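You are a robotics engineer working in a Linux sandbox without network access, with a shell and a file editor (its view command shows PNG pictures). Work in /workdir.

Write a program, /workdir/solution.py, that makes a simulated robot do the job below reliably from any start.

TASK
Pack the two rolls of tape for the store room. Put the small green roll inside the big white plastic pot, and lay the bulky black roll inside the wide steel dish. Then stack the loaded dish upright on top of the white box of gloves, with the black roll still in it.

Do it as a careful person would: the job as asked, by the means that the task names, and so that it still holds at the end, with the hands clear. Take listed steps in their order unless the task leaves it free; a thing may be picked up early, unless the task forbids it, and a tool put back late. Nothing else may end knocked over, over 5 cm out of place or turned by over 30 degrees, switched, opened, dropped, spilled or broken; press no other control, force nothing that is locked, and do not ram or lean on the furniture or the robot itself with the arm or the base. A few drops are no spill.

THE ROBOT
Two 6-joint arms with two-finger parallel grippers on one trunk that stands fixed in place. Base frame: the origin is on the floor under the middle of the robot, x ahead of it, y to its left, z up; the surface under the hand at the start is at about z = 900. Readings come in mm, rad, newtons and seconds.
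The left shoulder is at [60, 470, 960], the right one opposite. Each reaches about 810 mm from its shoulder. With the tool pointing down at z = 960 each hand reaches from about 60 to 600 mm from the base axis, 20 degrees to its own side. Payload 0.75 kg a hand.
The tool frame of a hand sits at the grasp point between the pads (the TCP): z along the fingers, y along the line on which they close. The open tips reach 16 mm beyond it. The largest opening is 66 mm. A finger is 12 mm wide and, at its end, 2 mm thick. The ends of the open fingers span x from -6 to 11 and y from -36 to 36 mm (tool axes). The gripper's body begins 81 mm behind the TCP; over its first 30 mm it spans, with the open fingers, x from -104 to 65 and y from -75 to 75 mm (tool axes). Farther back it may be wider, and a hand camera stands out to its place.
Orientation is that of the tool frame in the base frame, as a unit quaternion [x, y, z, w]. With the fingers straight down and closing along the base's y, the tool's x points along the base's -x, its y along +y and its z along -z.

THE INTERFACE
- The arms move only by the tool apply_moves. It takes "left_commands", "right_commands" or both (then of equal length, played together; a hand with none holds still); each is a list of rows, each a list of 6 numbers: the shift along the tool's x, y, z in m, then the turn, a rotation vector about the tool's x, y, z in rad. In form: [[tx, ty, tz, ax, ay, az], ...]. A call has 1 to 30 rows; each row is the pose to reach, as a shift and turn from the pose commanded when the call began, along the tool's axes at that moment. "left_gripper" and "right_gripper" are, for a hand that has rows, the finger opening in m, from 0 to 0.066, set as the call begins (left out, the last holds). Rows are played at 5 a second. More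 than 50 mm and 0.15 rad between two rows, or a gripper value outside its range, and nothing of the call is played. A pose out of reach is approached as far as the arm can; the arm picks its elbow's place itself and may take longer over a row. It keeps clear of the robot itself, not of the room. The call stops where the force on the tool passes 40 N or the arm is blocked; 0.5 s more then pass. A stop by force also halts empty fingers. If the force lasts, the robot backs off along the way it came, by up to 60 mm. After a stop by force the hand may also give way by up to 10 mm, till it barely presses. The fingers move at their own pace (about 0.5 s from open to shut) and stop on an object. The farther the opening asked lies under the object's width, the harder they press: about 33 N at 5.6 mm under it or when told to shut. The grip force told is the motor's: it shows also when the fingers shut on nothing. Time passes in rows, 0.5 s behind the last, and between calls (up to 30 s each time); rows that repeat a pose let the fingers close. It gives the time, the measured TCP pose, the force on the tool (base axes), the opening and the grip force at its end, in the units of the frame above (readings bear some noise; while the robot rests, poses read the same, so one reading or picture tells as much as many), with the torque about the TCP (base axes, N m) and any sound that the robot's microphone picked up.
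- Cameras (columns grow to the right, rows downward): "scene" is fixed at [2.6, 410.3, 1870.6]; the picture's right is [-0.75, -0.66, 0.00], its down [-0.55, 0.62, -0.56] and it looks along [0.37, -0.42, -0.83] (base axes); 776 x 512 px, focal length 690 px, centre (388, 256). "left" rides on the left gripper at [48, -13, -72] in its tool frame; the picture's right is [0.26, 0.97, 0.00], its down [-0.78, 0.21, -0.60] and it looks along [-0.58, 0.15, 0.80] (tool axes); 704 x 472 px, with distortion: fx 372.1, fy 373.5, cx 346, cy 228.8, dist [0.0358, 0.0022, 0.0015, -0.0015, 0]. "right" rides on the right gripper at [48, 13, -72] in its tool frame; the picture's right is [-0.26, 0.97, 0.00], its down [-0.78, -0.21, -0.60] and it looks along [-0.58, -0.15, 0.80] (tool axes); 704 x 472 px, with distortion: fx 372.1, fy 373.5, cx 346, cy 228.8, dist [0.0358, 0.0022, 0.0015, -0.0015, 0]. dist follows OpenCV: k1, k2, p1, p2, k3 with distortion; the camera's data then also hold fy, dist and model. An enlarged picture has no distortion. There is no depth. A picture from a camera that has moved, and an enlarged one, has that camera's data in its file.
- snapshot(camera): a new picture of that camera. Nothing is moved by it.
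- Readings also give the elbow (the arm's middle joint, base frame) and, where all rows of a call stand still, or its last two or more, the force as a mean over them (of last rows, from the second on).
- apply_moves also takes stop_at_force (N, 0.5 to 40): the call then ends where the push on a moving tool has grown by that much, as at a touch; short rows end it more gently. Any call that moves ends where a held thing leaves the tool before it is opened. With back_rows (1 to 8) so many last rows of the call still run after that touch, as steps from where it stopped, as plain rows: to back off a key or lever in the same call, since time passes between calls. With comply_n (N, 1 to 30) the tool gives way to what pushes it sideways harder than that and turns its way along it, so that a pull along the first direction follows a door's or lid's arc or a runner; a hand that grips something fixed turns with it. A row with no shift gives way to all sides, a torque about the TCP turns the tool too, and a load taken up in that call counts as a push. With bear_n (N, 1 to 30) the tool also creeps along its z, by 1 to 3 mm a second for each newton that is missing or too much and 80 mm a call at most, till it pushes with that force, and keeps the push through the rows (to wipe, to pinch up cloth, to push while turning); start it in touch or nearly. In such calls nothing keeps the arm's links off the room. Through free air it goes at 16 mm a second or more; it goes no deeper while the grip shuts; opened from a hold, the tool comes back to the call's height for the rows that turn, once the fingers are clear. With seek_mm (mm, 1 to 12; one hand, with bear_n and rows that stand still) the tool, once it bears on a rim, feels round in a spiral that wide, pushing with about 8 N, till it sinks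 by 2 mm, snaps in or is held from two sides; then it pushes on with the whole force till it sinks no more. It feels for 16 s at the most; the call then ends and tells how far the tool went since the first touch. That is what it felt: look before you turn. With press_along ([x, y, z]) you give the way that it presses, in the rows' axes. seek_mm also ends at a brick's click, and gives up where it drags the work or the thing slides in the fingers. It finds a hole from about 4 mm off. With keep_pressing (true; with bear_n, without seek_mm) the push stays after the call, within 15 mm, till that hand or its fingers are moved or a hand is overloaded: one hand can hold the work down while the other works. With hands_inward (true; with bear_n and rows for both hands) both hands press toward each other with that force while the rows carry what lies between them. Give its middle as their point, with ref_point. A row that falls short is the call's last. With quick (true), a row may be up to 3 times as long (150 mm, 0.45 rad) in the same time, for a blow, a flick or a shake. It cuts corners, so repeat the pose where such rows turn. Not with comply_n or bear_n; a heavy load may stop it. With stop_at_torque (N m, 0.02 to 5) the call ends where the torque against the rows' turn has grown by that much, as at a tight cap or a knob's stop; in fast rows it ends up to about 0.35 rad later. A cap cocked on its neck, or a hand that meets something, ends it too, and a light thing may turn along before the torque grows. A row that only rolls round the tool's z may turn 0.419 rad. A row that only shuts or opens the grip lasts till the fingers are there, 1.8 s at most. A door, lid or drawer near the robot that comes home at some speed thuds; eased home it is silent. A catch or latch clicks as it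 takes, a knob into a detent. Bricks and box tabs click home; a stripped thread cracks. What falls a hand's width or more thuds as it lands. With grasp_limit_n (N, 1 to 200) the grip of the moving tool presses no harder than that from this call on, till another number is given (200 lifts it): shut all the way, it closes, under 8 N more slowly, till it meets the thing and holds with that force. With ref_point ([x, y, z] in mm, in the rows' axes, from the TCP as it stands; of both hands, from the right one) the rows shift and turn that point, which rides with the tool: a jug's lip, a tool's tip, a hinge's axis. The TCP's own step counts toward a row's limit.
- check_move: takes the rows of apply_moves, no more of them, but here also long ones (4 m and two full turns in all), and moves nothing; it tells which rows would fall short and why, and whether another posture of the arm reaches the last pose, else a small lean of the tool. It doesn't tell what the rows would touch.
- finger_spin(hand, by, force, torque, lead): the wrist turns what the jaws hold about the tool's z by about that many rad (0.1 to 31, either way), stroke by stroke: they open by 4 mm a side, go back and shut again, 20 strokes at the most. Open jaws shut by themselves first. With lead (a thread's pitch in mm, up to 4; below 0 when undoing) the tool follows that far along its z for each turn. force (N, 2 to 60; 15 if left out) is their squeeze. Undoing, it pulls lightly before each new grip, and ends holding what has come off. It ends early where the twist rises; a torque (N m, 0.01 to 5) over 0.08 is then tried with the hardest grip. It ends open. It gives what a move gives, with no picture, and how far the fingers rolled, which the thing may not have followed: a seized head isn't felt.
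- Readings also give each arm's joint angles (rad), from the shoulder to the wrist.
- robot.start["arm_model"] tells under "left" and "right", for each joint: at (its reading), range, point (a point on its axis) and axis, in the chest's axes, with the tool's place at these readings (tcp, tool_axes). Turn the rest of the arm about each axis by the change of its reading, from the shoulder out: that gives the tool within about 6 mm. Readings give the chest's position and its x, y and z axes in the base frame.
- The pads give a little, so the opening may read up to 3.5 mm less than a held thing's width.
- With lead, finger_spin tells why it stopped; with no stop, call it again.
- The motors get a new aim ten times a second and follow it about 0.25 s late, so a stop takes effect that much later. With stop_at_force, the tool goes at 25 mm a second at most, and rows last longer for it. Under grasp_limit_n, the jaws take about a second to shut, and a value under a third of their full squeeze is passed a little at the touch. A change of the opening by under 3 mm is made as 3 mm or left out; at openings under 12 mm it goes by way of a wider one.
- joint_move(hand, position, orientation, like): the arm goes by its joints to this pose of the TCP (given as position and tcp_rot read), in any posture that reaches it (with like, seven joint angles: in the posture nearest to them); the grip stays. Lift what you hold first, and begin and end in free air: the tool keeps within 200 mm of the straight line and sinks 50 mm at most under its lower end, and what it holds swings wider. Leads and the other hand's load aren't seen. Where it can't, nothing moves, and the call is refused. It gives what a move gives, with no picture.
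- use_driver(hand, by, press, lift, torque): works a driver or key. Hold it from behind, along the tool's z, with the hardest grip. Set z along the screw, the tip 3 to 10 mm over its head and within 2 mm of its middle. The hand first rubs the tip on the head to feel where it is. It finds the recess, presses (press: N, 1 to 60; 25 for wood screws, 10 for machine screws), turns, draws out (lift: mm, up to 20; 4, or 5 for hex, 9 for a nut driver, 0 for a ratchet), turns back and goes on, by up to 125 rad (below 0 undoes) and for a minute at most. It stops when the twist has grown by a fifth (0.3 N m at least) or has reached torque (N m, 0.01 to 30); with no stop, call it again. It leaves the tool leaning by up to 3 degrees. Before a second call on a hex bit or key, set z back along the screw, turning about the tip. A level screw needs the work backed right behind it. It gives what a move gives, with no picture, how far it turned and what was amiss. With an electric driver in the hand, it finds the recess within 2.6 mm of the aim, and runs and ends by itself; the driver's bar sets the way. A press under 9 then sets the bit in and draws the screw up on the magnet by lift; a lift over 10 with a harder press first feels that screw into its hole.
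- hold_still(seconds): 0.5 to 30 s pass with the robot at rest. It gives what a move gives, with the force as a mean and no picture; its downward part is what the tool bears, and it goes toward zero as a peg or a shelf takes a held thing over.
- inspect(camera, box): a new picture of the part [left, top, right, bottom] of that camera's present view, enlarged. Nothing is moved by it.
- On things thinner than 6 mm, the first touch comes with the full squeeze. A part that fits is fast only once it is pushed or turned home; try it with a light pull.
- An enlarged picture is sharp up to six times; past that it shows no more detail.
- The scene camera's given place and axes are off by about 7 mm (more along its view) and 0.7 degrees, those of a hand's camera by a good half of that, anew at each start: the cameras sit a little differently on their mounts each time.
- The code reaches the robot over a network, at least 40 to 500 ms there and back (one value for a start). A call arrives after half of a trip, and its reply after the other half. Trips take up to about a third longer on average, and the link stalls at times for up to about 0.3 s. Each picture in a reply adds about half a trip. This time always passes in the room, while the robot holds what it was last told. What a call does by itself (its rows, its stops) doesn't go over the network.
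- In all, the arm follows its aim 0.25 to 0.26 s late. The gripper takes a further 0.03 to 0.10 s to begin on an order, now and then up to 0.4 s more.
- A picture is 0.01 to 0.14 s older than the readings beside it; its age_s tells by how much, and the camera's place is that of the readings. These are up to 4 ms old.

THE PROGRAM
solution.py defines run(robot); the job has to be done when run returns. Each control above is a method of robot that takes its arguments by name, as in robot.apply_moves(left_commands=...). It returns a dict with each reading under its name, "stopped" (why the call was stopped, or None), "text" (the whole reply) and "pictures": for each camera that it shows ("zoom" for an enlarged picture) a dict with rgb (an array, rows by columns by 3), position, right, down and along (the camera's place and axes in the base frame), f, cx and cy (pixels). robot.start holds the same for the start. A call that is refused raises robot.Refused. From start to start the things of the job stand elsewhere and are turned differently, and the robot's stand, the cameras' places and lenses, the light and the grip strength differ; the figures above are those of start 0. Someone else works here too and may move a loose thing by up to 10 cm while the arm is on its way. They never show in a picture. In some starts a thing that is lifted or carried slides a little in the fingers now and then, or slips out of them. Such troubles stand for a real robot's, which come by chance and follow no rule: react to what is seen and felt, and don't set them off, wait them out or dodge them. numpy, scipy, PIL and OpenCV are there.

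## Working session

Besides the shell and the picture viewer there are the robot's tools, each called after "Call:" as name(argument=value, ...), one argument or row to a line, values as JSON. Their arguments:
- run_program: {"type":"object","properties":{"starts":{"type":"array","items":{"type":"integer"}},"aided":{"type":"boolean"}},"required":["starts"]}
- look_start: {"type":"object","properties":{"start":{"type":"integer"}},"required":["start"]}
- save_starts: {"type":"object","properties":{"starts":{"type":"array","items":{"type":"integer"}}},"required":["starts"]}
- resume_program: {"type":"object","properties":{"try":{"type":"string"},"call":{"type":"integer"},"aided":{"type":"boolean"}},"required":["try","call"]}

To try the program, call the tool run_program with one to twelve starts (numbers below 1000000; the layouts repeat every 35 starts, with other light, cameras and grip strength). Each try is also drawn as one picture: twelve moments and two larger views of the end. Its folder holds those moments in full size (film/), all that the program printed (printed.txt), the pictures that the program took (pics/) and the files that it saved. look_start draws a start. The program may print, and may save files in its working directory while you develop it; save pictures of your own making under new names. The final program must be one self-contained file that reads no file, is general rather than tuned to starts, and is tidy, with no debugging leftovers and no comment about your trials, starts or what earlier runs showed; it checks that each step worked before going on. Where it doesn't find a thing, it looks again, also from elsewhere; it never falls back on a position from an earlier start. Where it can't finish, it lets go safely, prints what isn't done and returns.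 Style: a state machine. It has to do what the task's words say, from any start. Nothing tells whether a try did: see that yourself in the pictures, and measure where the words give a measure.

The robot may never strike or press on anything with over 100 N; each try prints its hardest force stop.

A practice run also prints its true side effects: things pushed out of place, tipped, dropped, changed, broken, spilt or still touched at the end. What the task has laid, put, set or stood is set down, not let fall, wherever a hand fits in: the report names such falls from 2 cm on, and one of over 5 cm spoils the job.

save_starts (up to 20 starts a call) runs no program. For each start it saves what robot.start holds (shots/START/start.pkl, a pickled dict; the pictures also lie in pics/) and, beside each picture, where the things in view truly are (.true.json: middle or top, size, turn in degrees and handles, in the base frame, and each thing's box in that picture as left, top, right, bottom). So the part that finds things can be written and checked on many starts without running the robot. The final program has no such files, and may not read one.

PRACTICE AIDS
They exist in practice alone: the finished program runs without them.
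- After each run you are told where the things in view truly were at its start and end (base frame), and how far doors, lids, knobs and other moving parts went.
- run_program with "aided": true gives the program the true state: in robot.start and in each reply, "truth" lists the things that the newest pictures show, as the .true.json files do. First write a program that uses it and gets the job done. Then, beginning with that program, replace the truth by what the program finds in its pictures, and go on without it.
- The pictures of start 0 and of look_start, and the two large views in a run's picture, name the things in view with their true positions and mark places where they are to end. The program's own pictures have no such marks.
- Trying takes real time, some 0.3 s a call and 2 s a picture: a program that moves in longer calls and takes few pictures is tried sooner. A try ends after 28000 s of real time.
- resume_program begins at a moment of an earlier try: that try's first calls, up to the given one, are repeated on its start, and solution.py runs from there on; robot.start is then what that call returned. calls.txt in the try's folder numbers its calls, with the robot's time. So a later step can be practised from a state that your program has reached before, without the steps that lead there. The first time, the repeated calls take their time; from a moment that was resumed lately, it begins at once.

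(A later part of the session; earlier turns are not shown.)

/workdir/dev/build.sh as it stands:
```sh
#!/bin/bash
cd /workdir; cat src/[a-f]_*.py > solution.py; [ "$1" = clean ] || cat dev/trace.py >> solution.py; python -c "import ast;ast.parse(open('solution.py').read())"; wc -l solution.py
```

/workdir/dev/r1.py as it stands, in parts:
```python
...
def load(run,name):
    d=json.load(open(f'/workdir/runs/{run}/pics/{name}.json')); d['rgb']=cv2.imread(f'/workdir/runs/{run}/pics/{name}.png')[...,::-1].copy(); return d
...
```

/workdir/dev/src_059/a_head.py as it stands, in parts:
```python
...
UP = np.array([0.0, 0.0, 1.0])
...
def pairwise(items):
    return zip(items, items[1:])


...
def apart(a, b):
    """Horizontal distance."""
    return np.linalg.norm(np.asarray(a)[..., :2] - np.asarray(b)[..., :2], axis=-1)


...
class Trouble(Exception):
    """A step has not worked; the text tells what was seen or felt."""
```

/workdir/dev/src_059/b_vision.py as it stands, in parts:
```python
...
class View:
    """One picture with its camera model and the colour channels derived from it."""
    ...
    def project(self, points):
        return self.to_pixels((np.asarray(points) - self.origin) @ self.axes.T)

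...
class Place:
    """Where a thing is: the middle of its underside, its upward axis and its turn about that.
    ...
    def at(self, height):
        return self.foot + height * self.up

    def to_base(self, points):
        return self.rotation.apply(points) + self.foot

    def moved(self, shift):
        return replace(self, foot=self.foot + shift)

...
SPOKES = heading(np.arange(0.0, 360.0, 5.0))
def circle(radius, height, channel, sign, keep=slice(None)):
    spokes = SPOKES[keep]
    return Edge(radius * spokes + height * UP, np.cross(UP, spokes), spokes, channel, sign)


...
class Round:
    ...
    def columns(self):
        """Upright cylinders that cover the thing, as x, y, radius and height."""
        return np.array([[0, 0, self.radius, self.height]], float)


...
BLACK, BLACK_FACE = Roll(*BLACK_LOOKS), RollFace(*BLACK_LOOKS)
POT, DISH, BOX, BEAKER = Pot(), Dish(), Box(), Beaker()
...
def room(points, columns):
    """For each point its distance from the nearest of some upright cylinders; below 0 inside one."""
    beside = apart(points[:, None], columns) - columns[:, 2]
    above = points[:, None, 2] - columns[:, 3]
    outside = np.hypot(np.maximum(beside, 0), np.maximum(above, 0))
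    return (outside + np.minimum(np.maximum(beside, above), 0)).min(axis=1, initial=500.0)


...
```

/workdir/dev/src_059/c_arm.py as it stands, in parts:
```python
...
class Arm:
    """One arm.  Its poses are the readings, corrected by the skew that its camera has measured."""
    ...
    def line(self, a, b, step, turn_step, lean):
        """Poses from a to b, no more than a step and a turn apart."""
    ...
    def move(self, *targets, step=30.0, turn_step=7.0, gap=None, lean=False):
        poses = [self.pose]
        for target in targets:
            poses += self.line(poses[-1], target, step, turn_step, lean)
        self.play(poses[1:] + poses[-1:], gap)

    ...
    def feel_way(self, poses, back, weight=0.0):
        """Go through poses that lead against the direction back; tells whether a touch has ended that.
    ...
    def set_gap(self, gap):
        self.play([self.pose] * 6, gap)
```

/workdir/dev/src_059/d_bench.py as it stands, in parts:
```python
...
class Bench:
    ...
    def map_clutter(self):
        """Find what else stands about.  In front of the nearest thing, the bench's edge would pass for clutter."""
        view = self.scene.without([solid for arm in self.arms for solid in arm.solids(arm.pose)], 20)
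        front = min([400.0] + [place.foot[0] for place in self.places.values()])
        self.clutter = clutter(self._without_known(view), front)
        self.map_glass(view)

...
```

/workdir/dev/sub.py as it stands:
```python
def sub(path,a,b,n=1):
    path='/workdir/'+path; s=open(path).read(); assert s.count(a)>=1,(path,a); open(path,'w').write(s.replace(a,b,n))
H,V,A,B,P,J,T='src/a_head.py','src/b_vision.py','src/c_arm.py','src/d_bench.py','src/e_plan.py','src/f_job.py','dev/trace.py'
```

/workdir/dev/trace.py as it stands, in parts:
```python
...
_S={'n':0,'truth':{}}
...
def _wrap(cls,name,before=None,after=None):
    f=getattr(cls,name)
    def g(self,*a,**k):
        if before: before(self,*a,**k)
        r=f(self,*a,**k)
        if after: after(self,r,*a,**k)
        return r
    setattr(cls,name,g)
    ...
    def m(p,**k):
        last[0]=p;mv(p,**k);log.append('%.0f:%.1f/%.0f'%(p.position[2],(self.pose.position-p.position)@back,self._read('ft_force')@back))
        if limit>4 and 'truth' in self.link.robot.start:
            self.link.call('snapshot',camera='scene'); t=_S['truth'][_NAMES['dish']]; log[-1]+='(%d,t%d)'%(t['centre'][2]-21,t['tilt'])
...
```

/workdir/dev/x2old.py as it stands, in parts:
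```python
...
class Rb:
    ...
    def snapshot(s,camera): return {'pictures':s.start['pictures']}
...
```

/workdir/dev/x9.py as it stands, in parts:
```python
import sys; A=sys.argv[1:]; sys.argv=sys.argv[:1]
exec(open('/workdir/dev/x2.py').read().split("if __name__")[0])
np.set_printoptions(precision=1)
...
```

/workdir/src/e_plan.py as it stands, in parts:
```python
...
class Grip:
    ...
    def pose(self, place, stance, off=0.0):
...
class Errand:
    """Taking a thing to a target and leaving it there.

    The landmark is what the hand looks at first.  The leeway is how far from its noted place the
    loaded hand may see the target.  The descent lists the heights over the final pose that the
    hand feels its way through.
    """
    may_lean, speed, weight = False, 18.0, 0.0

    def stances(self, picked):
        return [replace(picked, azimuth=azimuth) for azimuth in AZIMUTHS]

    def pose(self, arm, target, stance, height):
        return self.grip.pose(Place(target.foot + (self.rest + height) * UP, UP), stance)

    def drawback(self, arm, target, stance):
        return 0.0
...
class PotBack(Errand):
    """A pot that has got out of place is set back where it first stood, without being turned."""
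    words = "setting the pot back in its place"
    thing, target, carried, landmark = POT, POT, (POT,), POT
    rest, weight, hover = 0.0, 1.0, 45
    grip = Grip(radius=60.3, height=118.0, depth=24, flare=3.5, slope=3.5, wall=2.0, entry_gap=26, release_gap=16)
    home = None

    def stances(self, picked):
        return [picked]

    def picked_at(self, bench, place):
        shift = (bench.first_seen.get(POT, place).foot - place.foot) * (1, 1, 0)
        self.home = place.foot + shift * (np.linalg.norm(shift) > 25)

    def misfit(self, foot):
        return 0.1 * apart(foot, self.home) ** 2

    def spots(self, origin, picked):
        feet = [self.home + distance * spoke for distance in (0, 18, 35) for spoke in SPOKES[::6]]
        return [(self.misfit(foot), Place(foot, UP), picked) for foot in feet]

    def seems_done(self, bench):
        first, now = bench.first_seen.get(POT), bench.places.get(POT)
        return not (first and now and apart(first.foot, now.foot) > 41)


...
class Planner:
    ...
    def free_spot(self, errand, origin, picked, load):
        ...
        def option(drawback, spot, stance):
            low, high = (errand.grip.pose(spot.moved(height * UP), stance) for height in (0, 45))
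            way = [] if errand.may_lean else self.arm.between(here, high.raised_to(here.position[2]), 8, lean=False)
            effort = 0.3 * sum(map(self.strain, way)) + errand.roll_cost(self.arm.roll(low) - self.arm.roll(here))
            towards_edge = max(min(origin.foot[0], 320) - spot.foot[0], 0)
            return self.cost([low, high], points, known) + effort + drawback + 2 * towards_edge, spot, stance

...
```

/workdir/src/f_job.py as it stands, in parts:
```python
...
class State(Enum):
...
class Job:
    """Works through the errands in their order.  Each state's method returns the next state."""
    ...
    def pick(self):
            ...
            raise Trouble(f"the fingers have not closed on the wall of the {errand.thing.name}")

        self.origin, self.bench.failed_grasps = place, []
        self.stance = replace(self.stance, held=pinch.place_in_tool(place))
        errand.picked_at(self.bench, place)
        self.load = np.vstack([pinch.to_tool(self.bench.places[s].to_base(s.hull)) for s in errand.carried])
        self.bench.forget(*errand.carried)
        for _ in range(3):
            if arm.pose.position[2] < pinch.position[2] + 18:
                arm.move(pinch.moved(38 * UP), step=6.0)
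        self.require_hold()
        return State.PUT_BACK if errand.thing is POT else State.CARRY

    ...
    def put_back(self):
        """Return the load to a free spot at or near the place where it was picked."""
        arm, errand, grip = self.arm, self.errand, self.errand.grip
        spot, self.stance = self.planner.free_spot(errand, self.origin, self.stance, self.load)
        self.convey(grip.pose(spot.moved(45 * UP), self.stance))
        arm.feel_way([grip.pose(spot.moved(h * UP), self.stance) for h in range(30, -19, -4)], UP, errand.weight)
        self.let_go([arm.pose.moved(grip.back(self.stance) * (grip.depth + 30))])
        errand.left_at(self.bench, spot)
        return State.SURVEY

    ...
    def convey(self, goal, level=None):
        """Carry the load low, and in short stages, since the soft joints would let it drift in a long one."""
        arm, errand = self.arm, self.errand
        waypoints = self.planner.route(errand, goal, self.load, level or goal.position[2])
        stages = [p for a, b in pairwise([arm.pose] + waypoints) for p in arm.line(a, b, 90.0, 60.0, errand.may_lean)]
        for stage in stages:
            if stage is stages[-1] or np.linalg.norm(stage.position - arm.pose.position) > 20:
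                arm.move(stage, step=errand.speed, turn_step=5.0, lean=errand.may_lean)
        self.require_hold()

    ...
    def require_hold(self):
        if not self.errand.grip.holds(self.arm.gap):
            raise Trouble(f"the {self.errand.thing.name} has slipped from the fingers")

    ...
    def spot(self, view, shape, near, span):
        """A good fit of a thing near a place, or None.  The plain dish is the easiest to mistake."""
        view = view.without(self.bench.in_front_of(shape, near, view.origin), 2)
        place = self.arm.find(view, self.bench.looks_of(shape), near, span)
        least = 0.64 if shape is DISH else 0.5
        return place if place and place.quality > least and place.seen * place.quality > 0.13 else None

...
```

```bash
cd /workdir && grep -n "^def clutter" -A26 src/b_vision.py; ls runs/069_start20116/pics | grep scene.png | tr '\n' ' '; sed -n '/^\[71\]/,/^\[73\]/p' runs/069_start20116/trace.txt; grep -E "scene (black|dish|box)" runs/069_start20116/trace.txt | head -5
```

```text
474:def clutter(view, front):
475-    """Columns beyond a front line where the picture leaves room for something to stand, as no bare bench shows."""
476-    light = cv2.GaussianBlur(view.tones["light"], (0, 0), 0.8)
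477-    slope = np.hypot(cv2.Sobel(light, cv2.CV_32F, 1, 0), cv2.Sobel(light, cv2.CV_32F, 0, 1)) / 8
478-    tinted = np.maximum(np.abs(view.tones["green"]), np.abs(view.tones["warm"])) > 0.12
479-    busy = (((slope > 0.022) | tinted | (light < -0.6)) & (view.usable > 0)).astype(np.uint8)
480-    size = int(60 * view.scale_at(np.array([500.0, 0.0, BENCH_Z]))) | 1
481-    busy = cv2.morphologyEx(busy, cv2.MORPH_CLOSE, cv2.getStructuringElement(cv2.MORPH_ELLIPSE, (size, size)))
482-    cells = np.stack(np.meshgrid(np.arange(front, 850, 14.0), np.arange(-700, 700, 14.0),
483-                                 BENCH_Z + np.arange(10, 131, 10.0), indexing="ij"), axis=-1)
484-    covered = view.sample(busy * view.usable, view.project(cells), outside=0) > 0.5
485-    heights = 10 * np.logical_and.accumulate(covered, axis=2).sum(axis=2).astype(np.uint8)
486-    heights = cv2.morphologyEx(heights, cv2.MORPH_OPEN, np.ones((3, 3), np.uint8))
487-    keep = heights >= 40
488-    return np.column_stack([cells[keep][:, 0, :2], np.full(keep.sum(), 10.0), BENCH_Z + heights[keep]])
489-
490-
491-def room(points, columns):
492-    """For each point its distance from the nearest of some upright cylinders; below 0 inside one."""
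493-    beside = apart(points[:, None], columns) - columns[:, 2]
494-    above = points[:, None, 2] - columns[:, 3]
495-    outside = np.hypot(np.maximum(beside, 0), np.maximum(above, 0))
496-    return (outside + np.minimum(np.maximum(beside, above), 0)).min(axis=1, initial=500.0)
497-
498-
499-# ---------------------------------------------------------------------- the hand in its camera
500-
000_scene.png 001_scene.png 011_scene.png 020_scene.png 027_scene.png 035_scene.png 059_scene.png 091_scene.png 095_scene.png 099_scene.png 139_scene.png 142_scene.png 145_scene.png 161_scene.png 197_scene.png 200_scene.png 203_scene.png 221_scene.png 254_scene.png [71] t141 SURVEY green roll left 
   glass [[545.7 192.8  37.  995. ]] None
[73] t147 PREVIEW pot left 
   scene black roll [ 391.3 -445.6  900. ] tilt0.0 q0.97 o0.97 s1.00 
   scene dish [ 321.6 -175.2  900. ] tilt0.0 q0.83 o0.83 s0.50 
   scene box of gloves [563.9 -11.1 900. ] tilt0.0 q0.64 o0.64 s0.84 
   scene black roll [ 311.2 -182.9  912.8] tilt0.0 q0.75 o0.75 s1.00 
```

```bash
cd /workdir && cat > dev/pb1.py <<'E'
import sys,json,cv2,numpy as np,pickle
sys.path.insert(0,'/workdir')
import importlib.util
src=''.join(open('/workdir/src/'+f).read() for f in ('a_head.py','b_vision.py','c_arm.py','d_bench.py','e_plan.py','f_job.py'))
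exec(src)
np.set_printoptions(suppress=True,precision=1,linewidth=200)
class R: start=pickle.load(open('/workdir/shots/20116/start.pkl','rb'))
job=Job(R); b=job.bench
f='/workdir/runs/069_start20116/pics/091_scene'
j=json.load(open(f+'.json')); j['rgb']=cv2.imread(f+'.png')[...,::-1].copy()
b.scene=View(j); b.scene.origin+=(-6.7,-21.6,0)
sh=np.array([-6.7,-21.6,0])
b.places={BLACK:Place(np.array([391.3,-445.6,900])+sh,UP),DISH:Place(np.array([321.6,-175.2,900])+sh,UP),BOX:Place(np.array([563.9,-11.1,900])+sh,UP,-75),POT:Place(np.array([325.1,85.2,895]),UP)}
b.map_clutter()
c=b.clutter; print(c[apart(c,[387,5])<170])
img=j['rgb'][...,::-1].copy()
for p in b.scene.project(np.column_stack([c[:,:2],np.full(len(c),900.)])): cv2.circle(img,tuple(int(v) for v in p),1,(0,0,255),-1)
for s,p in b.places.items():
    for q in b.scene.project(p.to_base(s.hull)): cv2.circle(img,tuple(int(v) for v in q),1,(255,0,0),-1)
cv2.imwrite('/workdir/view/m.png',img)
E
python dev/pb1.py
```

```text
[[ 314.9  -42.    10.  1020. ]
 [ 314.9  -28.    10.  1020. ]
 [ 314.9  -14.    10.  1020. ]
 [ 328.9  -56.    10.  1010. ]
 [ 328.9  -42.    10.  1020. ]
 [ 328.9  -28.    10.  1020. ]
 [ 328.9  -14.    10.  1020. ]
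 [ 328.9    0.    10.  1000. ]
 [ 342.9  -56.    10.  1010. ]
 [ 342.9  -42.    10.  1020. ]
 [ 342.9  -28.    10.  1020. ]
 [ 342.9  -14.    10.  1020. ]
 [ 342.9    0.    10.  1000. ]
 [ 342.9   14.    10.   960. ]
 [ 356.9  -56.    10.  1010. ]
 [ 356.9  -42.    10.  1010. ]
 [ 356.9  -28.    10.  1010. ]
 [ 356.9  -14.    10.  1010. ]
 [ 356.9    0.    10.  1000. ]
 [ 356.9   14.    10.   970. ]
 [ 370.9  -42.    10.  1000. ]
 [ 370.9  -28.    10.  1000. ]
 [ 370.9  -14.    10.  1000. ]
 [ 370.9    0.    10.   990. ]
 [ 370.9   14.    10.   970. ]
 [ 370.9   28.    10.   950. ]
 [ 384.9  -28.    10.   980. ]
 [ 384.9  -14.    10.   980. ]
 [ 384.9    0.    10.   980. ]
 [ 384.9   14.    10.   970. ]
 [ 384.9   28.    10.   950. ]
 [ 398.9  -28.    10.   970. ]
 [ 398.9  -14.    10.   970. ]
 [ 398.9    0.    10.   970. ]
 [ 398.9   14.    10.   960. ]
 [ 398.9   28.    10.   950. ]
 [ 412.9  -14.    10.   950. ]
 [ 412.9    0.    10.   950. ]
 [ 412.9   14.    10.   950. ]
 [ 426.9  -14.    10.   940. ]
 [ 426.9    0.    10.   940. ]
 [ 426.9   14.    10.   940. ]]
```

View /workdir/view/m.png

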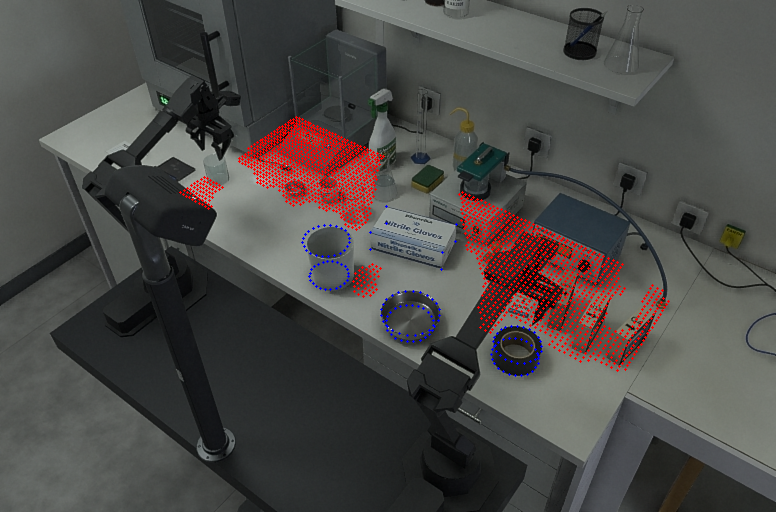

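```bash
cd /workdir && sed -i 's/return 0.1 \* apart(foot, self.home) \*\* 2/return 0.4 * apart(foot, self.home) ** 2/' src/e_plan.py && python - <<'E'
import glob,re,numpy as np
n=0
for f in sorted(glob.glob('runs/*/trace.txt')):
    t=open(f).read(); n+=1
    for name in ('pot','box of gloves'):
        for m in re.finditer(r'(hand|confirm) %s \[\s*([-\d.]+)\s+([-\d.]+).*?q([\d.]+).*?(near|aim) \[\s*([-\d.]+)\s+([-\d.]+)'%name,t):
            d=np.hypot(float(m[2])-float(m[6]),float(m[3])-float(m[7]))
            if d>45 and float(m[4])>0.6: print(f[5:-10],name,m[1],'%.0f'%d,m[4])
print(n)
E
tail -2 runs/047_start20080/calls.txt; cat > solution.py <<'E'
def run(robot):
    robot.snapshot(camera='scene')
E
```

```text
025_start3032 pot hand 80 0.86
030_start12 box of gloves hand 48 0.91
069_start20116 pot hand 94 0.70
253
166 307.2 s snapshot
167 312.8 s apply_moves
```

Call:
resume_program(
  try="047_start20080",
  call=167,
)

```text
start 20080: the program ran to its end; ended at 313 s after 1 calls; force stops 0; side effects: none; picture: runs/070_start20080/film.png
truly, at the start (base frame, mm): insulating tape middle [642.0, 291.0, 909.0], turned -143.0 degrees; waste water pot middle [417.0, 314.0, 965.0], turned 105.0 degrees; duct tape middle [418.0, -268.0, 924.0], turned -52.0 degrees; parts dish top [372.0, 46.0, 914.0], turned 105.0 degrees; steel parts dish middle [372.0, 46.0, 921.0], turned 105.0 degrees; box of nitrile gloves middle [581.0, 112.0, 933.0], turned -96.0 degrees; coarse filter middle [615.0, -405.0, 950.0], turned -99.0 degrees; absolute filter middle [595.0, -310.0, 950.0], turned -86.0 degrees
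truly, at the end (base frame, mm): insulating tape middle [426.0, 328.0, 913.0], turned -165.0 degrees; waste water pot middle [417.0, 314.0, 965.0], turned 105.0 degrees; duct tape middle [514.0, 56.0, 1004.0], turned -17.0 degrees; steel parts dish middle [511.0, 56.0, 987.0], turned 109.0 degrees; box of nitrile gloves middle [517.0, 52.0, 933.0], turned -99.0 degrees; coarse filter middle [615.0, -405.0, 950.0], turned -99.0 degrees; absolute filter middle [595.0, -310.0, 950.0], turned -86.0 degrees
truly, parts that move: generator switch turns from -12 (shut) to 12 (open) degrees: -12 at the start, -12 to -12 on the way, -12 at the end; generator head turns from 0 (shut) to 100 (open) degrees: -0 at the start, -0 to -0 on the way, -0 at the end; cleaner spray trigger turns from 0 (shut) to 20 (open) degrees: -0 at the start, -0 to -0 on the way, -0 at the end; top drawer slides from 0 (shut) to 475 (open) mm: 0 at the start, 0 to 0 on the way, 0 at the end; fan speed dial turns from -120 (shut) to 120 (open) degrees: -120 at the start, -120 to -120 on the way, -120 at the end; fan switch turns from -12 (shut) to 12 (open) degrees: -12 at the start, -12 to -12 on the way, -12 at the end; second drawer slides from 0 (shut) to 475 (open) mm: 0 at the start, 0 to 0 on the way, 0 at the end
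```

```bash
cd /workdir && cat > dev/inj_potback.py <<'E'

_osv=Job.survey
def _sv(self):
    if self.errands[0] in self.done and not _S.get('faked'):
        _S['faked']=1
        first=self.bench.first_seen.get(POT)
        if first:
            rng=np.random.default_rng(int(first.foot[0]*10))
            cols=self.bench.columns(without=(POT,))
            best=max(SPOKES[::3], key=lambda s: min(room((first.at(30)+45*s)[None],cols)[0],85)-2*max(300-(first.foot+45*s)[0],0)+rng.random())
            self.bench.first_seen[POT]=self.bench.places[POT].moved(46*best)
            _S['slip']=int(first.foot[1]*10)%2
            print('FAKE shift',46*best,'slip',_S['slip'])
    r=_osv(self)
    return State.END if self.errand.thing is BLACK else r
Job.survey=_sv
def _slip(self):
    if self.errand.thing is POT and _S.get('slip'):
        _S['slip']=0; self.arm.move(self.arm.pose.moved(12*UP),step=6.0); self.arm.set_gap(12.5); self.arm.set_gap(0); self.require_hold()
_wrap(Job,'put_back',before=_slip)
E
dev/build.sh; cat dev/inj_potback.py >> solution.py
```

```text
2156 solution.py
```

Call:
run_program(
  starts=[10521,10501,10509,10522,10524,7020],
)

```text
start 10521: the program ran to its end; ended at 169 s after 102 calls; force stops 0; side effects: none; picture: runs/071_start10521/film.png
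truly, at the start (base frame, mm): insulating tape middle [483.0, 333.0, 909.0], turned 10.0 degrees; waste water pot middle [522.0, 218.0, 965.0], turned -175.0 degrees; duct tape middle [320.0, -296.0, 924.0], turned -105.0 degrees; parts dish top [391.0, -94.0, 914.0], turned 167.0 degrees; steel parts dish middle [391.0, -94.0, 921.0], turned 167.0 degrees; box of nitrile gloves middle [590.0, 20.0, 933.0], turned -90.0 degrees; absolute filter middle [595.0, -410.0, 950.0], turned -86.0 degrees; coarse filter middle [615.0, -505.0, 950.0], turned -99.0 degrees; weighing dish middle [580.0, 565.0, 912.0], turned -90.0 degrees; beaker middle [600.0, 350.0, 947.0], turned -90.0 degrees; salt pot middle [620.0, 460.0, 930.0], turned -90.0 degrees; clogged filter middle [620.0, -320.0, 950.0], turned -77.0 degrees; spare jar middle [480.0, 800.0, 939.0], turned -90.0 degrees; memory card middle [580.0, -230.0, 902.0], turned -78.0 degrees
truly, at the end (base frame, mm): insulating tape middle [501.0, 250.0, 913.0], turned 75.0 degrees; waste water pot middle [484.0, 249.0, 965.0], turned -175.0 degrees; duct tape middle [320.0, -296.0, 924.0], turned -105.0 degrees; parts dish top [391.0, -94.0, 914.0], turned 167.0 degrees; steel parts dish middle [391.0, -94.0, 921.0], turned 167.0 degrees; box of nitrile gloves middle [590.0, 20.0, 933.0], turned -90.0 degrees; absolute filter middle [595.0, -410.0, 950.0], turned -86.0 degrees; coarse filter middle [615.0, -505.0, 950.0], turned -99.0 degrees; clogged filter middle [620.0, -320.0, 950.0], turned -77.0 degrees; memory card middle [580.0, -230.0, 902.0], turned -78.0 degrees
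truly, parts that move: generator switch turns from -12 (shut) to 12 (open) degrees: -12 at the start, -12 to -12 on the way, -12 at the end; generator head turns from 0 (shut) to 100 (open) degrees: -0 at the start, -0 to -0 on the way, -0 at the end
FAKE shift [-32.5  32.5   0. ] slip 0
Not done: laying the black roll inside the dish; stacking the loaded dish on the box of gloves.

start 10501: the program ran to its end; ended at 159 s after 102 calls; force stops 0; side effects: none; picture: runs/071_start10501/film.png
truly, at the start (base frame, mm): insulating tape middle [596.0, 307.0, 909.0], turned 6.0 degrees; waste water pot middle [446.0, 262.0, 965.0], turned -7.0 degrees; duct tape middle [297.0, -221.0, 924.0], turned -43.0 degrees; parts dish top [361.0, -14.0, 914.0], turned 124.0 degrees; steel parts dish middle [361.0, -14.0, 921.0], turned 124.0 degrees; box of nitrile gloves middle [540.0, 70.0, 933.0], turned -90.0 degrees; coarse filter middle [565.0, -455.0, 950.0], turned -99.0 degrees; beaker middle [550.0, 400.0, 947.0], turned -90.0 degrees; absolute filter middle [545.0, -360.0, 950.0], turned -86.0 degrees; salt pot middle [570.0, 510.0, 930.0], turned -90.0 degrees; weighing dish middle [530.0, 615.0, 912.0], turned -90.0 degrees; clogged filter middle [570.0, -270.0, 950.0], turned -77.0 degrees; flask of salt water middle [690.0, 390.0, 972.0], turned -90.0 degrees; memory card middle [530.0, -180.0, 902.0], turned -78.0 degrees
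truly, at the end (base frame, mm): insulating tape middle [469.0, 315.0, 913.0], turned -14.0 degrees; waste water pot middle [457.0, 300.0, 965.0], turned -15.0 degrees; duct tape middle [297.0, -221.0, 924.0], turned -43.0 degrees; parts dish top [361.0, -14.0, 914.0], turned 124.0 degrees; steel parts dish middle [361.0, -14.0, 921.0], turned 124.0 degrees; box of nitrile gloves middle [540.0, 70.0, 933.0], turned -90.0 degrees; beaker middle [550.0, 400.0, 947.0], turned -90.0 degrees; salt pot middle [570.0, 510.0, 930.0], turned -90.0 degrees; weighing dish middle [530.0, 615.0, 912.0], turned -90.0 degrees; coarse filter middle [565.0, -455.0, 950.0], turned -99.0 degrees; flask of salt water middle [690.0, 390.0, 972.0], turned -90.0 degrees
truly, parts that move: cleaner spray trigger turns from 0 (shut) to 20 (open) degrees: -0 at the start, -0 to -0 on the way, -0 at the end; lab balance tare button slides from 0 (shut) to 2 (open) mm: -0 at the start, -0 to -0 on the way, -0 at the end; generator head turns from 0 (shut) to 100 (open) degrees: -0 at the start, -0 to -0 on the way, -0 at the end; generator switch turns from -12 (shut) to 12 (open) degrees: -12 at the start, -12 to -12 on the way, -12 at the end
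FAKE shift [11.9 44.4  0. ] slip 0
Not done: laying the black roll inside the dish; stacking the loaded dish on the box of gloves.

start 10509: the program ran to its end; ended at 160 s after 97 calls; force stops 0; side effects: waste jug was pushed out of place; picture: runs/071_start10509/film.png
truly, at the start (base frame, mm): insulating tape middle [655.0, 202.0, 909.0], turned 105.0 degrees; waste water pot middle [363.0, 143.0, 965.0], turned 74.0 degrees; duct tape middle [359.0, -338.0, 924.0], turned 92.0 degrees; parts dish top [336.0, -70.0, 914.0], turned 11.0 degrees; steel parts dish middle [336.0, -70.0, 921.0], turned 11.0 degrees; box of nitrile gloves middle [590.0, 20.0, 933.0], turned -90.0 degrees; absolute filter middle [595.0, -410.0, 950.0], turned -86.0 degrees; coarse filter middle [615.0, -505.0, 950.0], turned -99.0 degrees; weighing dish middle [580.0, 565.0, 912.0], turned -90.0 degrees; beaker middle [600.0, 350.0, 947.0], turned -90.0 degrees; salt pot middle [620.0, 460.0, 930.0], turned -90.0 degrees; clogged filter middle [620.0, -320.0, 950.0], turned -77.0 degrees; spare jar middle [480.0, 800.0, 939.0], turned -90.0 degrees; memory card middle [580.0, -230.0, 902.0], turned -78.0 degrees
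truly, at the end (base frame, mm): insulating tape middle [392.0, 118.0, 913.0], turned 100.0 degrees; waste water pot middle [376.0, 115.0, 965.0], turned 111.0 degrees; duct tape middle [359.0, -338.0, 924.0], turned 92.0 degrees; parts dish top [336.0, -70.0, 914.0], turned 11.0 degrees; steel parts dish middle [336.0, -70.0, 921.0], turned 11.0 degrees; box of nitrile gloves middle [590.0, 20.0, 933.0], turned -90.0 degrees; weighing dish middle [580.0, 565.0, 912.0], turned -90.0 degrees; beaker middle [600.0, 350.0, 947.0], turned -90.0 degrees; salt pot middle [620.0, 460.0, 930.0], turned -90.0 degrees; spare jar middle [480.0, 800.0, 939.0], turned -90.0 degrees; coarse filter middle [615.0, -505.0, 950.0], turned -99.0 degrees
truly, parts that move: cleaner spray trigger turns from 0 (shut) to 20 (open) degrees: -0 at the start, -0 to -0 on the way, -0 at the end; generator switch turns from -12 (shut) to 12 (open) degrees: -12 at the start, -12 to -12 on the way, -12 at the end; generator head turns from 0 (shut) to 100 (open) degrees: -0 at the start, -0 to -0 on the way, -0 at the end; top drawer slides from 0 (shut) to 475 (open) mm: 0 at the start, 0 to 0 on the way, 0 at the end
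FAKE shift [-23.  -39.8   0. ] slip 1
While setting the pot back in its place: the pot has slipped from the fingers.
Not done: laying the black roll inside the dish; stacking the loaded dish on the box of gloves.

start 10522: the program ran to its end; ended at 181 s after 95 calls; force stops 0; side effects: waste jug was pushed out of place; picture: runs/071_start10522/film.png
truly, at the start (base frame, mm): insulating tape middle [549.0, 310.0, 909.0], turned -9.0 degrees; waste water pot middle [417.0, 169.0, 965.0], turned 167.0 degrees; duct tape middle [438.0, -355.0, 924.0], turned 17.0 degrees; parts dish top [406.0, -19.0, 914.0], turned 111.0 degrees; steel parts dish middle [406.0, -19.0, 921.0], turned 111.0 degrees; box of nitrile gloves middle [590.0, 70.0, 933.0], turned -90.0 degrees; absolute filter middle [595.0, -360.0, 950.0], turned -86.0 degrees; beaker middle [600.0, 400.0, 947.0], turned -90.0 degrees; coarse filter middle [615.0, -455.0, 950.0], turned -99.0 degrees; salt pot middle [620.0, 510.0, 930.0], turned -90.0 degrees; weighing dish middle [580.0, 615.0, 912.0], turned -90.0 degrees; clogged filter middle [620.0, -270.0, 950.0], turned -77.0 degrees
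truly, at the end (base frame, mm): insulating tape middle [398.0, 233.0, 913.0], turned -12.0 degrees; waste water pot middle [399.0, 218.0, 965.0], turned 166.0 degrees; duct tape middle [438.0, -355.0, 924.0], turned 17.0 degrees; parts dish top [406.0, -19.0, 914.0], turned 111.0 degrees; steel parts dish middle [406.0, -19.0, 921.0], turned 111.0 degrees; box of nitrile gloves middle [590.0, 70.0, 933.0], turned -90.0 degrees; absolute filter middle [595.0, -360.0, 950.0], turned -86.0 degrees; coarse filter middle [615.0, -455.0, 950.0], turned -99.0 degrees; beaker middle [600.0, 400.0, 947.0], turned -90.0 degrees; salt pot middle [620.0, 510.0, 930.0], turned -90.0 degrees; weighing dish middle [580.0, 615.0, 912.0], turned -90.0 degrees; clogged filter middle [620.0, -270.0, 950.0], turned -77.0 degrees
truly, parts that move: generator switch turns from -12 (shut) to 12 (open) degrees: -12 at the start, -12 to -12 on the way, -12 at the end; generator head turns from 0 (shut) to 100 (open) degrees: -0 at the start, -0 to -0 on the way, -0 at the end; cleaner spray trigger turns from 0 (shut) to 20 (open) degrees: -0 at the start, -0 to -0 on the way, -0 at the end; top drawer slides from 0 (shut) to 475 (open) mm: 0 at the start, 0 to 0 on the way, 0 at the end
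FAKE shift [-11.9  44.4   0. ] slip 0
Not done: laying the black roll inside the dish; stacking the loaded dish on the box of gloves.

start 10524: the program ran to its end; ended at 176 s after 102 calls; force stops 0; side effects: waste jug was pushed out of place; picture: runs/071_start10524/film.png
truly, at the start (base frame, mm): insulating tape middle [564.0, 261.0, 909.0], turned 6.0 degrees; waste water pot middle [396.0, 244.0, 965.0], turned -143.0 degrees; duct tape middle [321.0, -255.0, 924.0], turned -8.0 degrees; parts dish top [411.0, -82.0, 914.0], turned 106.0 degrees; steel parts dish middle [411.0, -82.0, 921.0], turned 106.0 degrees; box of nitrile gloves middle [590.0, 20.0, 933.0], turned -90.0 degrees; absolute filter middle [595.0, -410.0, 950.0], turned -86.0 degrees; coarse filter middle [615.0, -505.0, 950.0], turned -99.0 degrees; weighing dish middle [580.0, 565.0, 912.0], turned -90.0 degrees; beaker middle [600.0, 350.0, 947.0], turned -90.0 degrees; salt pot middle [620.0, 460.0, 930.0], turned -90.0 degrees; clogged filter middle [620.0, -320.0, 950.0], turned -77.0 degrees; spare jar middle [480.0, 800.0, 939.0], turned -90.0 degrees; memory card middle [580.0, -230.0, 902.0], turned -78.0 degrees
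truly, at the end (base frame, mm): insulating tape middle [362.0, 292.0, 913.0], turned 14.0 degrees; waste water pot middle [357.0, 285.0, 965.0], turned -144.0 degrees; duct tape middle [321.0, -255.0, 924.0], turned -8.0 degrees; parts dish top [411.0, -82.0, 914.0], turned 106.0 degrees; steel parts dish middle [411.0, -82.0, 921.0], turned 106.0 degrees; box of nitrile gloves middle [590.0, 20.0, 933.0], turned -90.0 degrees; absolute filter middle [595.0, -410.0, 950.0], turned -86.0 degrees; coarse filter middle [615.0, -505.0, 950.0], turned -99.0 degrees; clogged filter middle [620.0, -320.0, 950.0], turned -77.0 degrees; weighing dish middle [580.0, 565.0, 912.0], turned -90.0 degrees; memory card middle [580.0, -230.0, 902.0], turned -78.0 degrees
truly, parts that move: generator switch turns from -12 (shut) to 12 (open) degrees: -12 at the start, -12 to -12 on the way, -12 at the end; generator head turns from 0 (shut) to 100 (open) degrees: -0 at the start, -0 to -0 on the way, -0 at the end
FAKE shift [-23.   39.8   0. ] slip 0
Not done: laying the black roll inside the dish; stacking the loaded dish on the box of gloves.

start 7020: the program ran to its end; ended at 706 s after 199 calls; force stops 0; side effects: waste jug tipped; waste jug was pushed out of place; waste jug is still touched; picture: runs/071_start7020/film.png
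truly, at the start (base frame, mm): insulating tape middle [539.0, 259.0, 909.0], turned 163.0 degrees; waste water pot middle [278.0, 146.0, 965.0], turned -10.0 degrees; duct tape middle [374.0, -293.0, 924.0], turned -77.0 degrees; parts dish top [302.0, -57.0, 914.0], turned 174.0 degrees; steel parts dish middle [302.0, -57.0, 921.0], turned 174.0 degrees; box of nitrile gloves middle [515.0, 50.0, 933.0], turned 93.0 degrees; absolute filter middle [545.0, -410.0, 950.0], turned -86.0 degrees; coarse filter middle [565.0, -505.0, 950.0], turned -99.0 degrees; weighing dish middle [530.0, 565.0, 912.0], turned -90.0 degrees; beaker middle [550.0, 350.0, 947.0], turned -90.0 degrees; salt pot middle [570.0, 460.0, 930.0], turned -90.0 degrees; clogged filter middle [570.0, -320.0, 950.0], turned -77.0 degrees; spare jar middle [430.0, 800.0, 939.0], turned -90.0 degrees; memory card middle [530.0, -230.0, 902.0], turned -78.0 degrees; stirring spoon middle [590.0, 710.0, 907.0], turned -83.0 degrees
truly, at the end (base frame, mm): insulating tape middle [93.0, 157.0, 854.0], turned 45.0 degrees; waste water pot middle [105.0, 154.0, 890.0], turned -76.0 degrees; duct tape middle [374.0, -293.0, 924.0], turned -77.0 degrees; parts dish top [302.0, -57.0, 914.0], turned 174.0 degrees; steel parts dish middle [302.0, -57.0, 921.0], turned 174.0 degrees; box of nitrile gloves middle [515.0, 50.0, 933.0], turned 93.0 degrees; absolute filter middle [545.0, -410.0, 950.0], turned -86.0 degrees; coarse filter middle [565.0, -505.0, 950.0], turned -99.0 degrees; weighing dish middle [530.0, 565.0, 912.0], turned -90.0 degrees; beaker middle [550.0, 350.0, 947.0], turned -90.0 degrees; salt pot middle [570.0, 460.0, 930.0], turned -90.0 degrees; clogged filter middle [570.0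, -320.0, 950.0], turned -77.0 degrees; memory card middle [530.0, -230.0, 902.0], turned -78.0 degrees; stirring spoon middle [590.0, 710.0, 907.0], turned -83.0 degrees
truly, parts that move: generator switch turns from -12 (shut) to 12 (open) degrees: -12 at the start, -12 to -12 on the way, -12 at the end; generator head turns from 0 (shut) to 100 (open) degrees: -0 at the start, -0 to -0 on the way, -0 at the end; cleaner spray trigger turns from 0 (shut) to 20 (open) degrees: -0 at the start, -0 to -0 on the way, -0 at the end; lab balance tare button slides from 0 (shut) to 2 (open) mm: -0 at the start, -0 to -0 on the way, -0 at the end; fan speed dial turns from -120 (shut) to 120 (open) degrees: -120 at the start, -120 to -120 on the way, -120 at the end; fan switch turns from -12 (shut) to 12 (open) degrees: -12 at the start, -12 to -12 on the way, -12 at the end
While putting the green roll inside the pot: the green roll has moved under the hand.
FAKE shift [44.4 11.9  0. ] slip 1
While setting the pot back in its place: the pot has slipped from the fingers.
While putting the green roll inside the pot: a thing is nowhere to be seen.
While putting the green roll inside the pot: a thing is nowhere to be seen.
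While putting the green roll inside the pot: a thing is nowhere to be seen.
Not done: putting the green roll inside the pot; laying the black roll inside the dish; stacking the loaded dish on the box of gloves.
```

```bash
cd /workdir && python - <<'E'
import sys; sys.path.insert(0,'/workdir/dev')
from sub import *
sub(P,'''    hand feels its way through.
    """
    may_lean, speed, weight = False, 18.0, 0.0
''','''    hand feels its way through.  The thing is first raised by the lift, and carried a stage at a time.
    """
    may_lean, speed, weight = False, 18.0, 0.0
    lift, stage = 40.0, 90.0
''')
sub(P,'''    """A pot that has got out of place is set back where it first stood, without being turned."""
''','''    """A pot that has got out of place is set back where it first stood, without being turned.

    It is tall and would topple in a fall, so it is kept just clear of the bench.
    """
''')
sub(P,'''    rest, weight, hover = 0.0, 1.0, 45
''','''    rest, weight, hover = 0.0, 1.0, 45
    lift, stage = 11.0, 10.0
''')
sub(P,'for height in (0, 45))','for height in (0, errand.lift))')
sub(J,'''            if arm.pose.position[2] < pinch.position[2] + 18:
                arm.move(pinch.moved(38 * UP), step=6.0)''','''            if arm.pose.position[2] < pinch.position[2] + 0.45 * errand.lift:
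                arm.move(pinch.moved(errand.lift * UP), step=6.0)''')
sub(J,'''        self.convey(grip.pose(spot.moved(45 * UP), self.stance))
        arm.feel_way([grip.pose(spot.moved(h * UP), self.stance) for h in range(30, -19, -4)], UP, errand.weight)
''','''        self.convey(grip.pose(spot.moved(errand.lift * UP), self.stance))
        descent = [grip.pose(spot.moved(height * UP), self.stance) for height in np.arange(0.75 * errand.lift, -19, -4)]
        arm.feel_way(descent, UP, errand.weight)
''')
sub(J,'''        stages = [p for a, b in pairwise([arm.pose] + waypoints) for p in arm.line(a, b, 90.0, 60.0, errand.may_lean)]
        for stage in stages:
            if stage is stages[-1] or np.linalg.norm(stage.position - arm.pose.position) > 20:
''','''        stages = [pose for a, b in pairwise([arm.pose] + waypoints)
                  for pose in arm.line(a, b, errand.stage, 60.0, errand.may_lean)]
        for stage in stages:
            if stage is stages[-1] or np.linalg.norm(stage.position - arm.pose.position) > 0.22 * errand.stage:
''')
s=open('dev/inj_potback.py').read()
s=s.replace("46*best","43*best").replace("_S['slip']=int(first.foot[1]*10)%2","_S['slip']=int(first.foot[0]<385)")
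s=s[:s.index('def _slip')]+'''_omove=Arm.move
def _slipmove(self,*t,**k):
    _omove(self,*t,**k)
    if _S.get('inpb'):
        print('   pot stage',t[0].position,'err',self.pose.position-t[0].position,'gap %.1f'%self.gap); _S['inpb']+=1
        if _S.get('slip') and _S['inpb']==4: _S['slip']=0; self.set_gap(12.5); self.set_gap(0); raise Trouble('FAKE slip')
Arm.move=_slipmove
_ocv=Job.convey
def _cv(self,*a):
    _S['inpb']=int(self.errand.thing is POT)
    try: _ocv(self,*a)
    finally: _S['inpb']=0
Job.convey=_cv
_ose=Job.search
Job.search=lambda s: _ose(s) if s.setbacks[s.errand]<3 and POT in s.bench.places else State.END
'''
open('dev/inj_potback.py','w').write(s)
E
dev/build.sh clean; awk 'length>120' solution.py; dev/build.sh; cat dev/inj_potback.py >> solution.py
```

```text
2063 solution.py
2163 solution.py
```

Call:
run_program(
  starts=[10509,7020,10521,10503],
)

```text
start 10509: the program ran to its end; ended at 181 s after 107 calls; force stops 0; side effects: none; picture: runs/072_start10509/film.png
truly, at the start (base frame, mm): insulating tape middle [655.0, 202.0, 909.0], turned 105.0 degrees; waste water pot middle [363.0, 143.0, 965.0], turned 74.0 degrees; duct tape middle [359.0, -338.0, 924.0], turned 92.0 degrees; parts dish top [336.0, -70.0, 914.0], turned 11.0 degrees; steel parts dish middle [336.0, -70.0, 921.0], turned 11.0 degrees; box of nitrile gloves middle [590.0, 20.0, 933.0], turned -90.0 degrees; absolute filter middle [595.0, -410.0, 950.0], turned -86.0 degrees; coarse filter middle [615.0, -505.0, 950.0], turned -99.0 degrees; weighing dish middle [580.0, 565.0, 912.0], turned -90.0 degrees; beaker middle [600.0, 350.0, 947.0], turned -90.0 degrees; salt pot middle [620.0, 460.0, 930.0], turned -90.0 degrees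; clogged filter middle [620.0, -320.0, 950.0], turned -77.0 degrees; spare jar middle [480.0, 800.0, 939.0], turned -90.0 degrees; memory card middle [580.0, -230.0, 902.0], turned -78.0 degrees
truly, at the end (base frame, mm): insulating tape middle [357.0, 107.0, 913.0], turned 78.0 degrees; waste water pot middle [344.0, 98.0, 965.0], turned 69.0 degrees; duct tape middle [359.0, -338.0, 924.0], turned 92.0 degrees; parts dish top [336.0, -70.0, 914.0], turned 11.0 degrees; steel parts dish middle [336.0, -70.0, 921.0], turned 11.0 degrees; box of nitrile gloves middle [513.0, 68.0, 933.0], turned -86.0 degrees; weighing dish middle [580.0, 565.0, 912.0], turned -90.0 degrees; beaker middle [600.0, 350.0, 947.0], turned -90.0 degrees; salt pot middle [620.0, 460.0, 930.0], turned -90.0 degrees; spare jar middle [480.0, 800.0, 939.0], turned -90.0 degrees; coarse filter middle [615.0, -505.0, 950.0], turned -99.0 degrees
truly, parts that move: cleaner spray trigger turns from 0 (shut) to 20 (open) degrees: -0 at the start, -0 to -0 on the way, -0 at the end; generator switch turns from -12 (shut) to 12 (open) degrees: -12 at the start, -12 to -12 on the way, -12 at the end; generator head turns from 0 (shut) to 100 (open) degrees: -0 at the start, -0 to -0 on the way, -0 at the end; top drawer slides from 0 (shut) to 475 (open) mm: 0 at the start, 0 to 0 on the way, 0 at the end
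FAKE shift [-21.5 -37.2   0. ] slip 1
While setting the pot back in its place: FAKE slip.
Not done: laying the black roll inside the dish; stacking the loaded dish on the box of gloves.

start 7020: the program ran to its end; ended at 90 s after 66 calls; force stops 0; side effects: none; picture: runs/072_start7020/film.png
truly, at the start (base frame, mm): insulating tape middle [539.0, 259.0, 909.0], turned 163.0 degrees; waste water pot middle [278.0, 146.0, 965.0], turned -10.0 degrees; duct tape middle [374.0, -293.0, 924.0], turned -77.0 degrees; parts dish top [302.0, -57.0, 914.0], turned 174.0 degrees; steel parts dish middle [302.0, -57.0, 921.0], turned 174.0 degrees; box of nitrile gloves middle [515.0, 50.0, 933.0], turned 93.0 degrees; absolute filter middle [545.0, -410.0, 950.0], turned -86.0 degrees; coarse filter middle [565.0, -505.0, 950.0], turned -99.0 degrees; weighing dish middle [530.0, 565.0, 912.0], turned -90.0 degrees; beaker middle [550.0, 350.0, 947.0], turned -90.0 degrees; salt pot middle [570.0, 460.0, 930.0], turned -90.0 degrees; clogged filter middle [570.0, -320.0, 950.0], turned -77.0 degrees; spare jar middle [430.0, 800.0, 939.0], turned -90.0 degrees; memory card middle [530.0, -230.0, 902.0], turned -78.0 degrees; stirring spoon middle [590.0, 710.0, 907.0], turned -83.0 degrees
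truly, at the end (base frame, mm): insulating tape middle [282.0, 135.0, 913.0], turned 134.0 degrees; waste water pot middle [278.0, 146.0, 965.0], turned -9.0 degrees; duct tape middle [374.0, -293.0, 924.0], turned -77.0 degrees; parts dish top [302.0, -57.0, 914.0], turned 174.0 degrees; steel parts dish middle [302.0, -57.0, 921.0], turned 174.0 degrees; box of nitrile gloves middle [515.0, 50.0, 933.0], turned 93.0 degrees; absolute filter middle [545.0, -410.0, 950.0], turned -86.0 degrees; coarse filter middle [565.0, -505.0, 950.0], turned -99.0 degrees; weighing dish middle [530.0, 565.0, 912.0], turned -90.0 degrees; beaker middle [550.0, 350.0, 947.0], turned -90.0 degrees; salt pot middle [570.0, 460.0, 930.0], turned -90.0 degrees; clogged filter middle [570.0, -320.0, 950.0], turned -77.0 degrees; memory card middle [530.0, -230.0, 902.0], turned -78.0 degrees; stirring spoon middle [590.0, 710.0, 907.0], turned -83.0 degrees
truly, parts that move: generator switch turns from -12 (shut) to 12 (open) degrees: -12 at the start, -12 to -12 on the way, -12 at the end; generator head turns from 0 (shut) to 100 (open) degrees: -0 at the start, -0 to -0 on the way, -0 at the end; cleaner spray trigger turns from 0 (shut) to 20 (open) degrees: -0 at the start, -0 to -0 on the way, -0 at the end
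FAKE shift [ 30.4 -30.4   0. ] slip 1
Not done: laying the black roll inside the dish; stacking the loaded dish on the box of gloves.

start 10521: the program ran to its end; ended at 166 s after 107 calls; force stops 0; side effects: none; picture: runs/072_start10521/film.png
truly, at the start (base frame, mm): insulating tape middle [483.0, 333.0, 909.0], turned 10.0 degrees; waste water pot middle [522.0, 218.0, 965.0], turned -175.0 degrees; duct tape middle [320.0, -296.0, 924.0], turned -105.0 degrees; parts dish top [391.0, -94.0, 914.0], turned 167.0 degrees; steel parts dish middle [391.0, -94.0, 921.0], turned 167.0 degrees; box of nitrile gloves middle [590.0, 20.0, 933.0], turned -90.0 degrees; absolute filter middle [595.0, -410.0, 950.0], turned -86.0 degrees; coarse filter middle [615.0, -505.0, 950.0], turned -99.0 degrees; weighing dish middle [580.0, 565.0, 912.0], turned -90.0 degrees; beaker middle [600.0, 350.0, 947.0], turned -90.0 degrees; salt pot middle [620.0, 460.0, 930.0], turned -90.0 degrees; clogged filter middle [620.0, -320.0, 950.0], turned -77.0 degrees; spare jar middle [480.0, 800.0, 939.0], turned -90.0 degrees; memory card middle [580.0, -230.0, 902.0], turned -78.0 degrees
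truly, at the end (base frame, mm): insulating tape middle [567.0, 250.0, 913.0], turned 78.0 degrees; waste water pot middle [547.0, 249.0, 965.0], turned -173.0 degrees; duct tape middle [320.0, -296.0, 924.0], turned -105.0 degrees; parts dish top [391.0, -94.0, 914.0], turned 167.0 degrees; steel parts dish middle [391.0, -94.0, 921.0], turned 167.0 degrees; box of nitrile gloves middle [590.0, 20.0, 933.0], turned -90.0 degrees; absolute filter middle [595.0, -410.0, 950.0], turned -86.0 degrees; coarse filter middle [615.0, -505.0, 950.0], turned -99.0 degrees; clogged filter middle [620.0, -320.0, 950.0], turned -77.0 degrees; memory card middle [580.0, -230.0, 902.0], turned -78.0 degrees
truly, parts that move: generator switch turns from -12 (shut) to 12 (open) degrees: -12 at the start, -12 to -12 on the way, -12 at the end; generator head turns from 0 (shut) to 100 (open) degrees: -0 at the start, -0 to -0 on the way, -0 at the end; cleaner spray trigger turns from 0 (shut) to 20 (open) degrees: -0 at the start, -0 to -0 on the way, -0 at the end
FAKE shift [30.4 30.4  0. ] slip 0
Not done: laying the black roll inside the dish; stacking the loaded dish on the box of gloves.

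start 10503: the program ran to its end; ended at 207 s after 112 calls; force stops 0; side effects: none; picture: runs/072_start10503/film.png
truly, at the start (base frame, mm): insulating tape middle [457.0, 373.0, 909.0], turned -62.0 degrees; waste water pot middle [303.0, 209.0, 965.0], turned -26.0 degrees; duct tape middle [304.0, -313.0, 924.0], turned -96.0 degrees; parts dish top [355.0, -65.0, 914.0], turned 42.0 degrees; steel parts dish middle [355.0, -65.0, 921.0], turned 42.0 degrees; box of nitrile gloves middle [540.0, 70.0, 933.0], turned -90.0 degrees; coarse filter middle [565.0, -455.0, 950.0], turned -99.0 degrees; beaker middle [550.0, 400.0, 947.0], turned -90.0 degrees; absolute filter middle [545.0, -360.0, 950.0], turned -86.0 degrees; salt pot middle [570.0, 510.0, 930.0], turned -90.0 degrees; weighing dish middle [530.0, 615.0, 912.0], turned -90.0 degrees; clogged filter middle [570.0, -270.0, 950.0], turned -77.0 degrees; memory card middle [530.0, -180.0, 902.0], turned -78.0 degrees
truly, at the end (base frame, mm): insulating tape middle [353.0, 180.0, 913.0], turned -105.0 degrees; waste water pot middle [338.0, 190.0, 965.0], turned -27.0 degrees; duct tape middle [304.0, -313.0, 924.0], turned -96.0 degrees; parts dish top [355.0, -65.0, 914.0], turned 42.0 degrees; steel parts dish middle [355.0, -65.0, 921.0], turned 42.0 degrees; box of nitrile gloves middle [540.0, 70.0, 933.0], turned -90.0 degrees; coarse filter middle [565.0, -455.0, 950.0], turned -99.0 degrees; absolute filter middle [545.0, -360.0, 950.0], turned -86.0 degrees; clogged filter middle [570.0, -270.0, 950.0], turned -77.0 degrees; memory card middle [530.0, -180.0, 902.0], turned -78.0 degrees
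truly, parts that move: cleaner spray trigger turns from 0 (shut) to 20 (open) degrees: -0 at the start, -0 to -0 on the way, -0 at the end; lab balance tare button slides from 0 (shut) to 2 (open) mm: -0 at the start, -0 to -0 on the way, -0 at the end; generator switch turns from -12 (shut) to 12 (open) degrees: -12 at the start, -12 to -12 on the way, -12 at the end; generator head turns from 0 (shut) to 100 (open) degrees: -0 at the start, -0 to -0 on the way, -0 at the end; top drawer slides from 0 (shut) to 475 (open) mm: 0 at the start, 0 to 0 on the way, 0 at the end
While putting the green roll inside the pot: the green roll is no longer under the hand.
FAKE shift [ 37.2 -21.5   0. ] slip 1
While setting the pot back in its place: FAKE slip.
Not done: laying the black roll inside the dish; stacking the loaded dish on the box of gloves.
```

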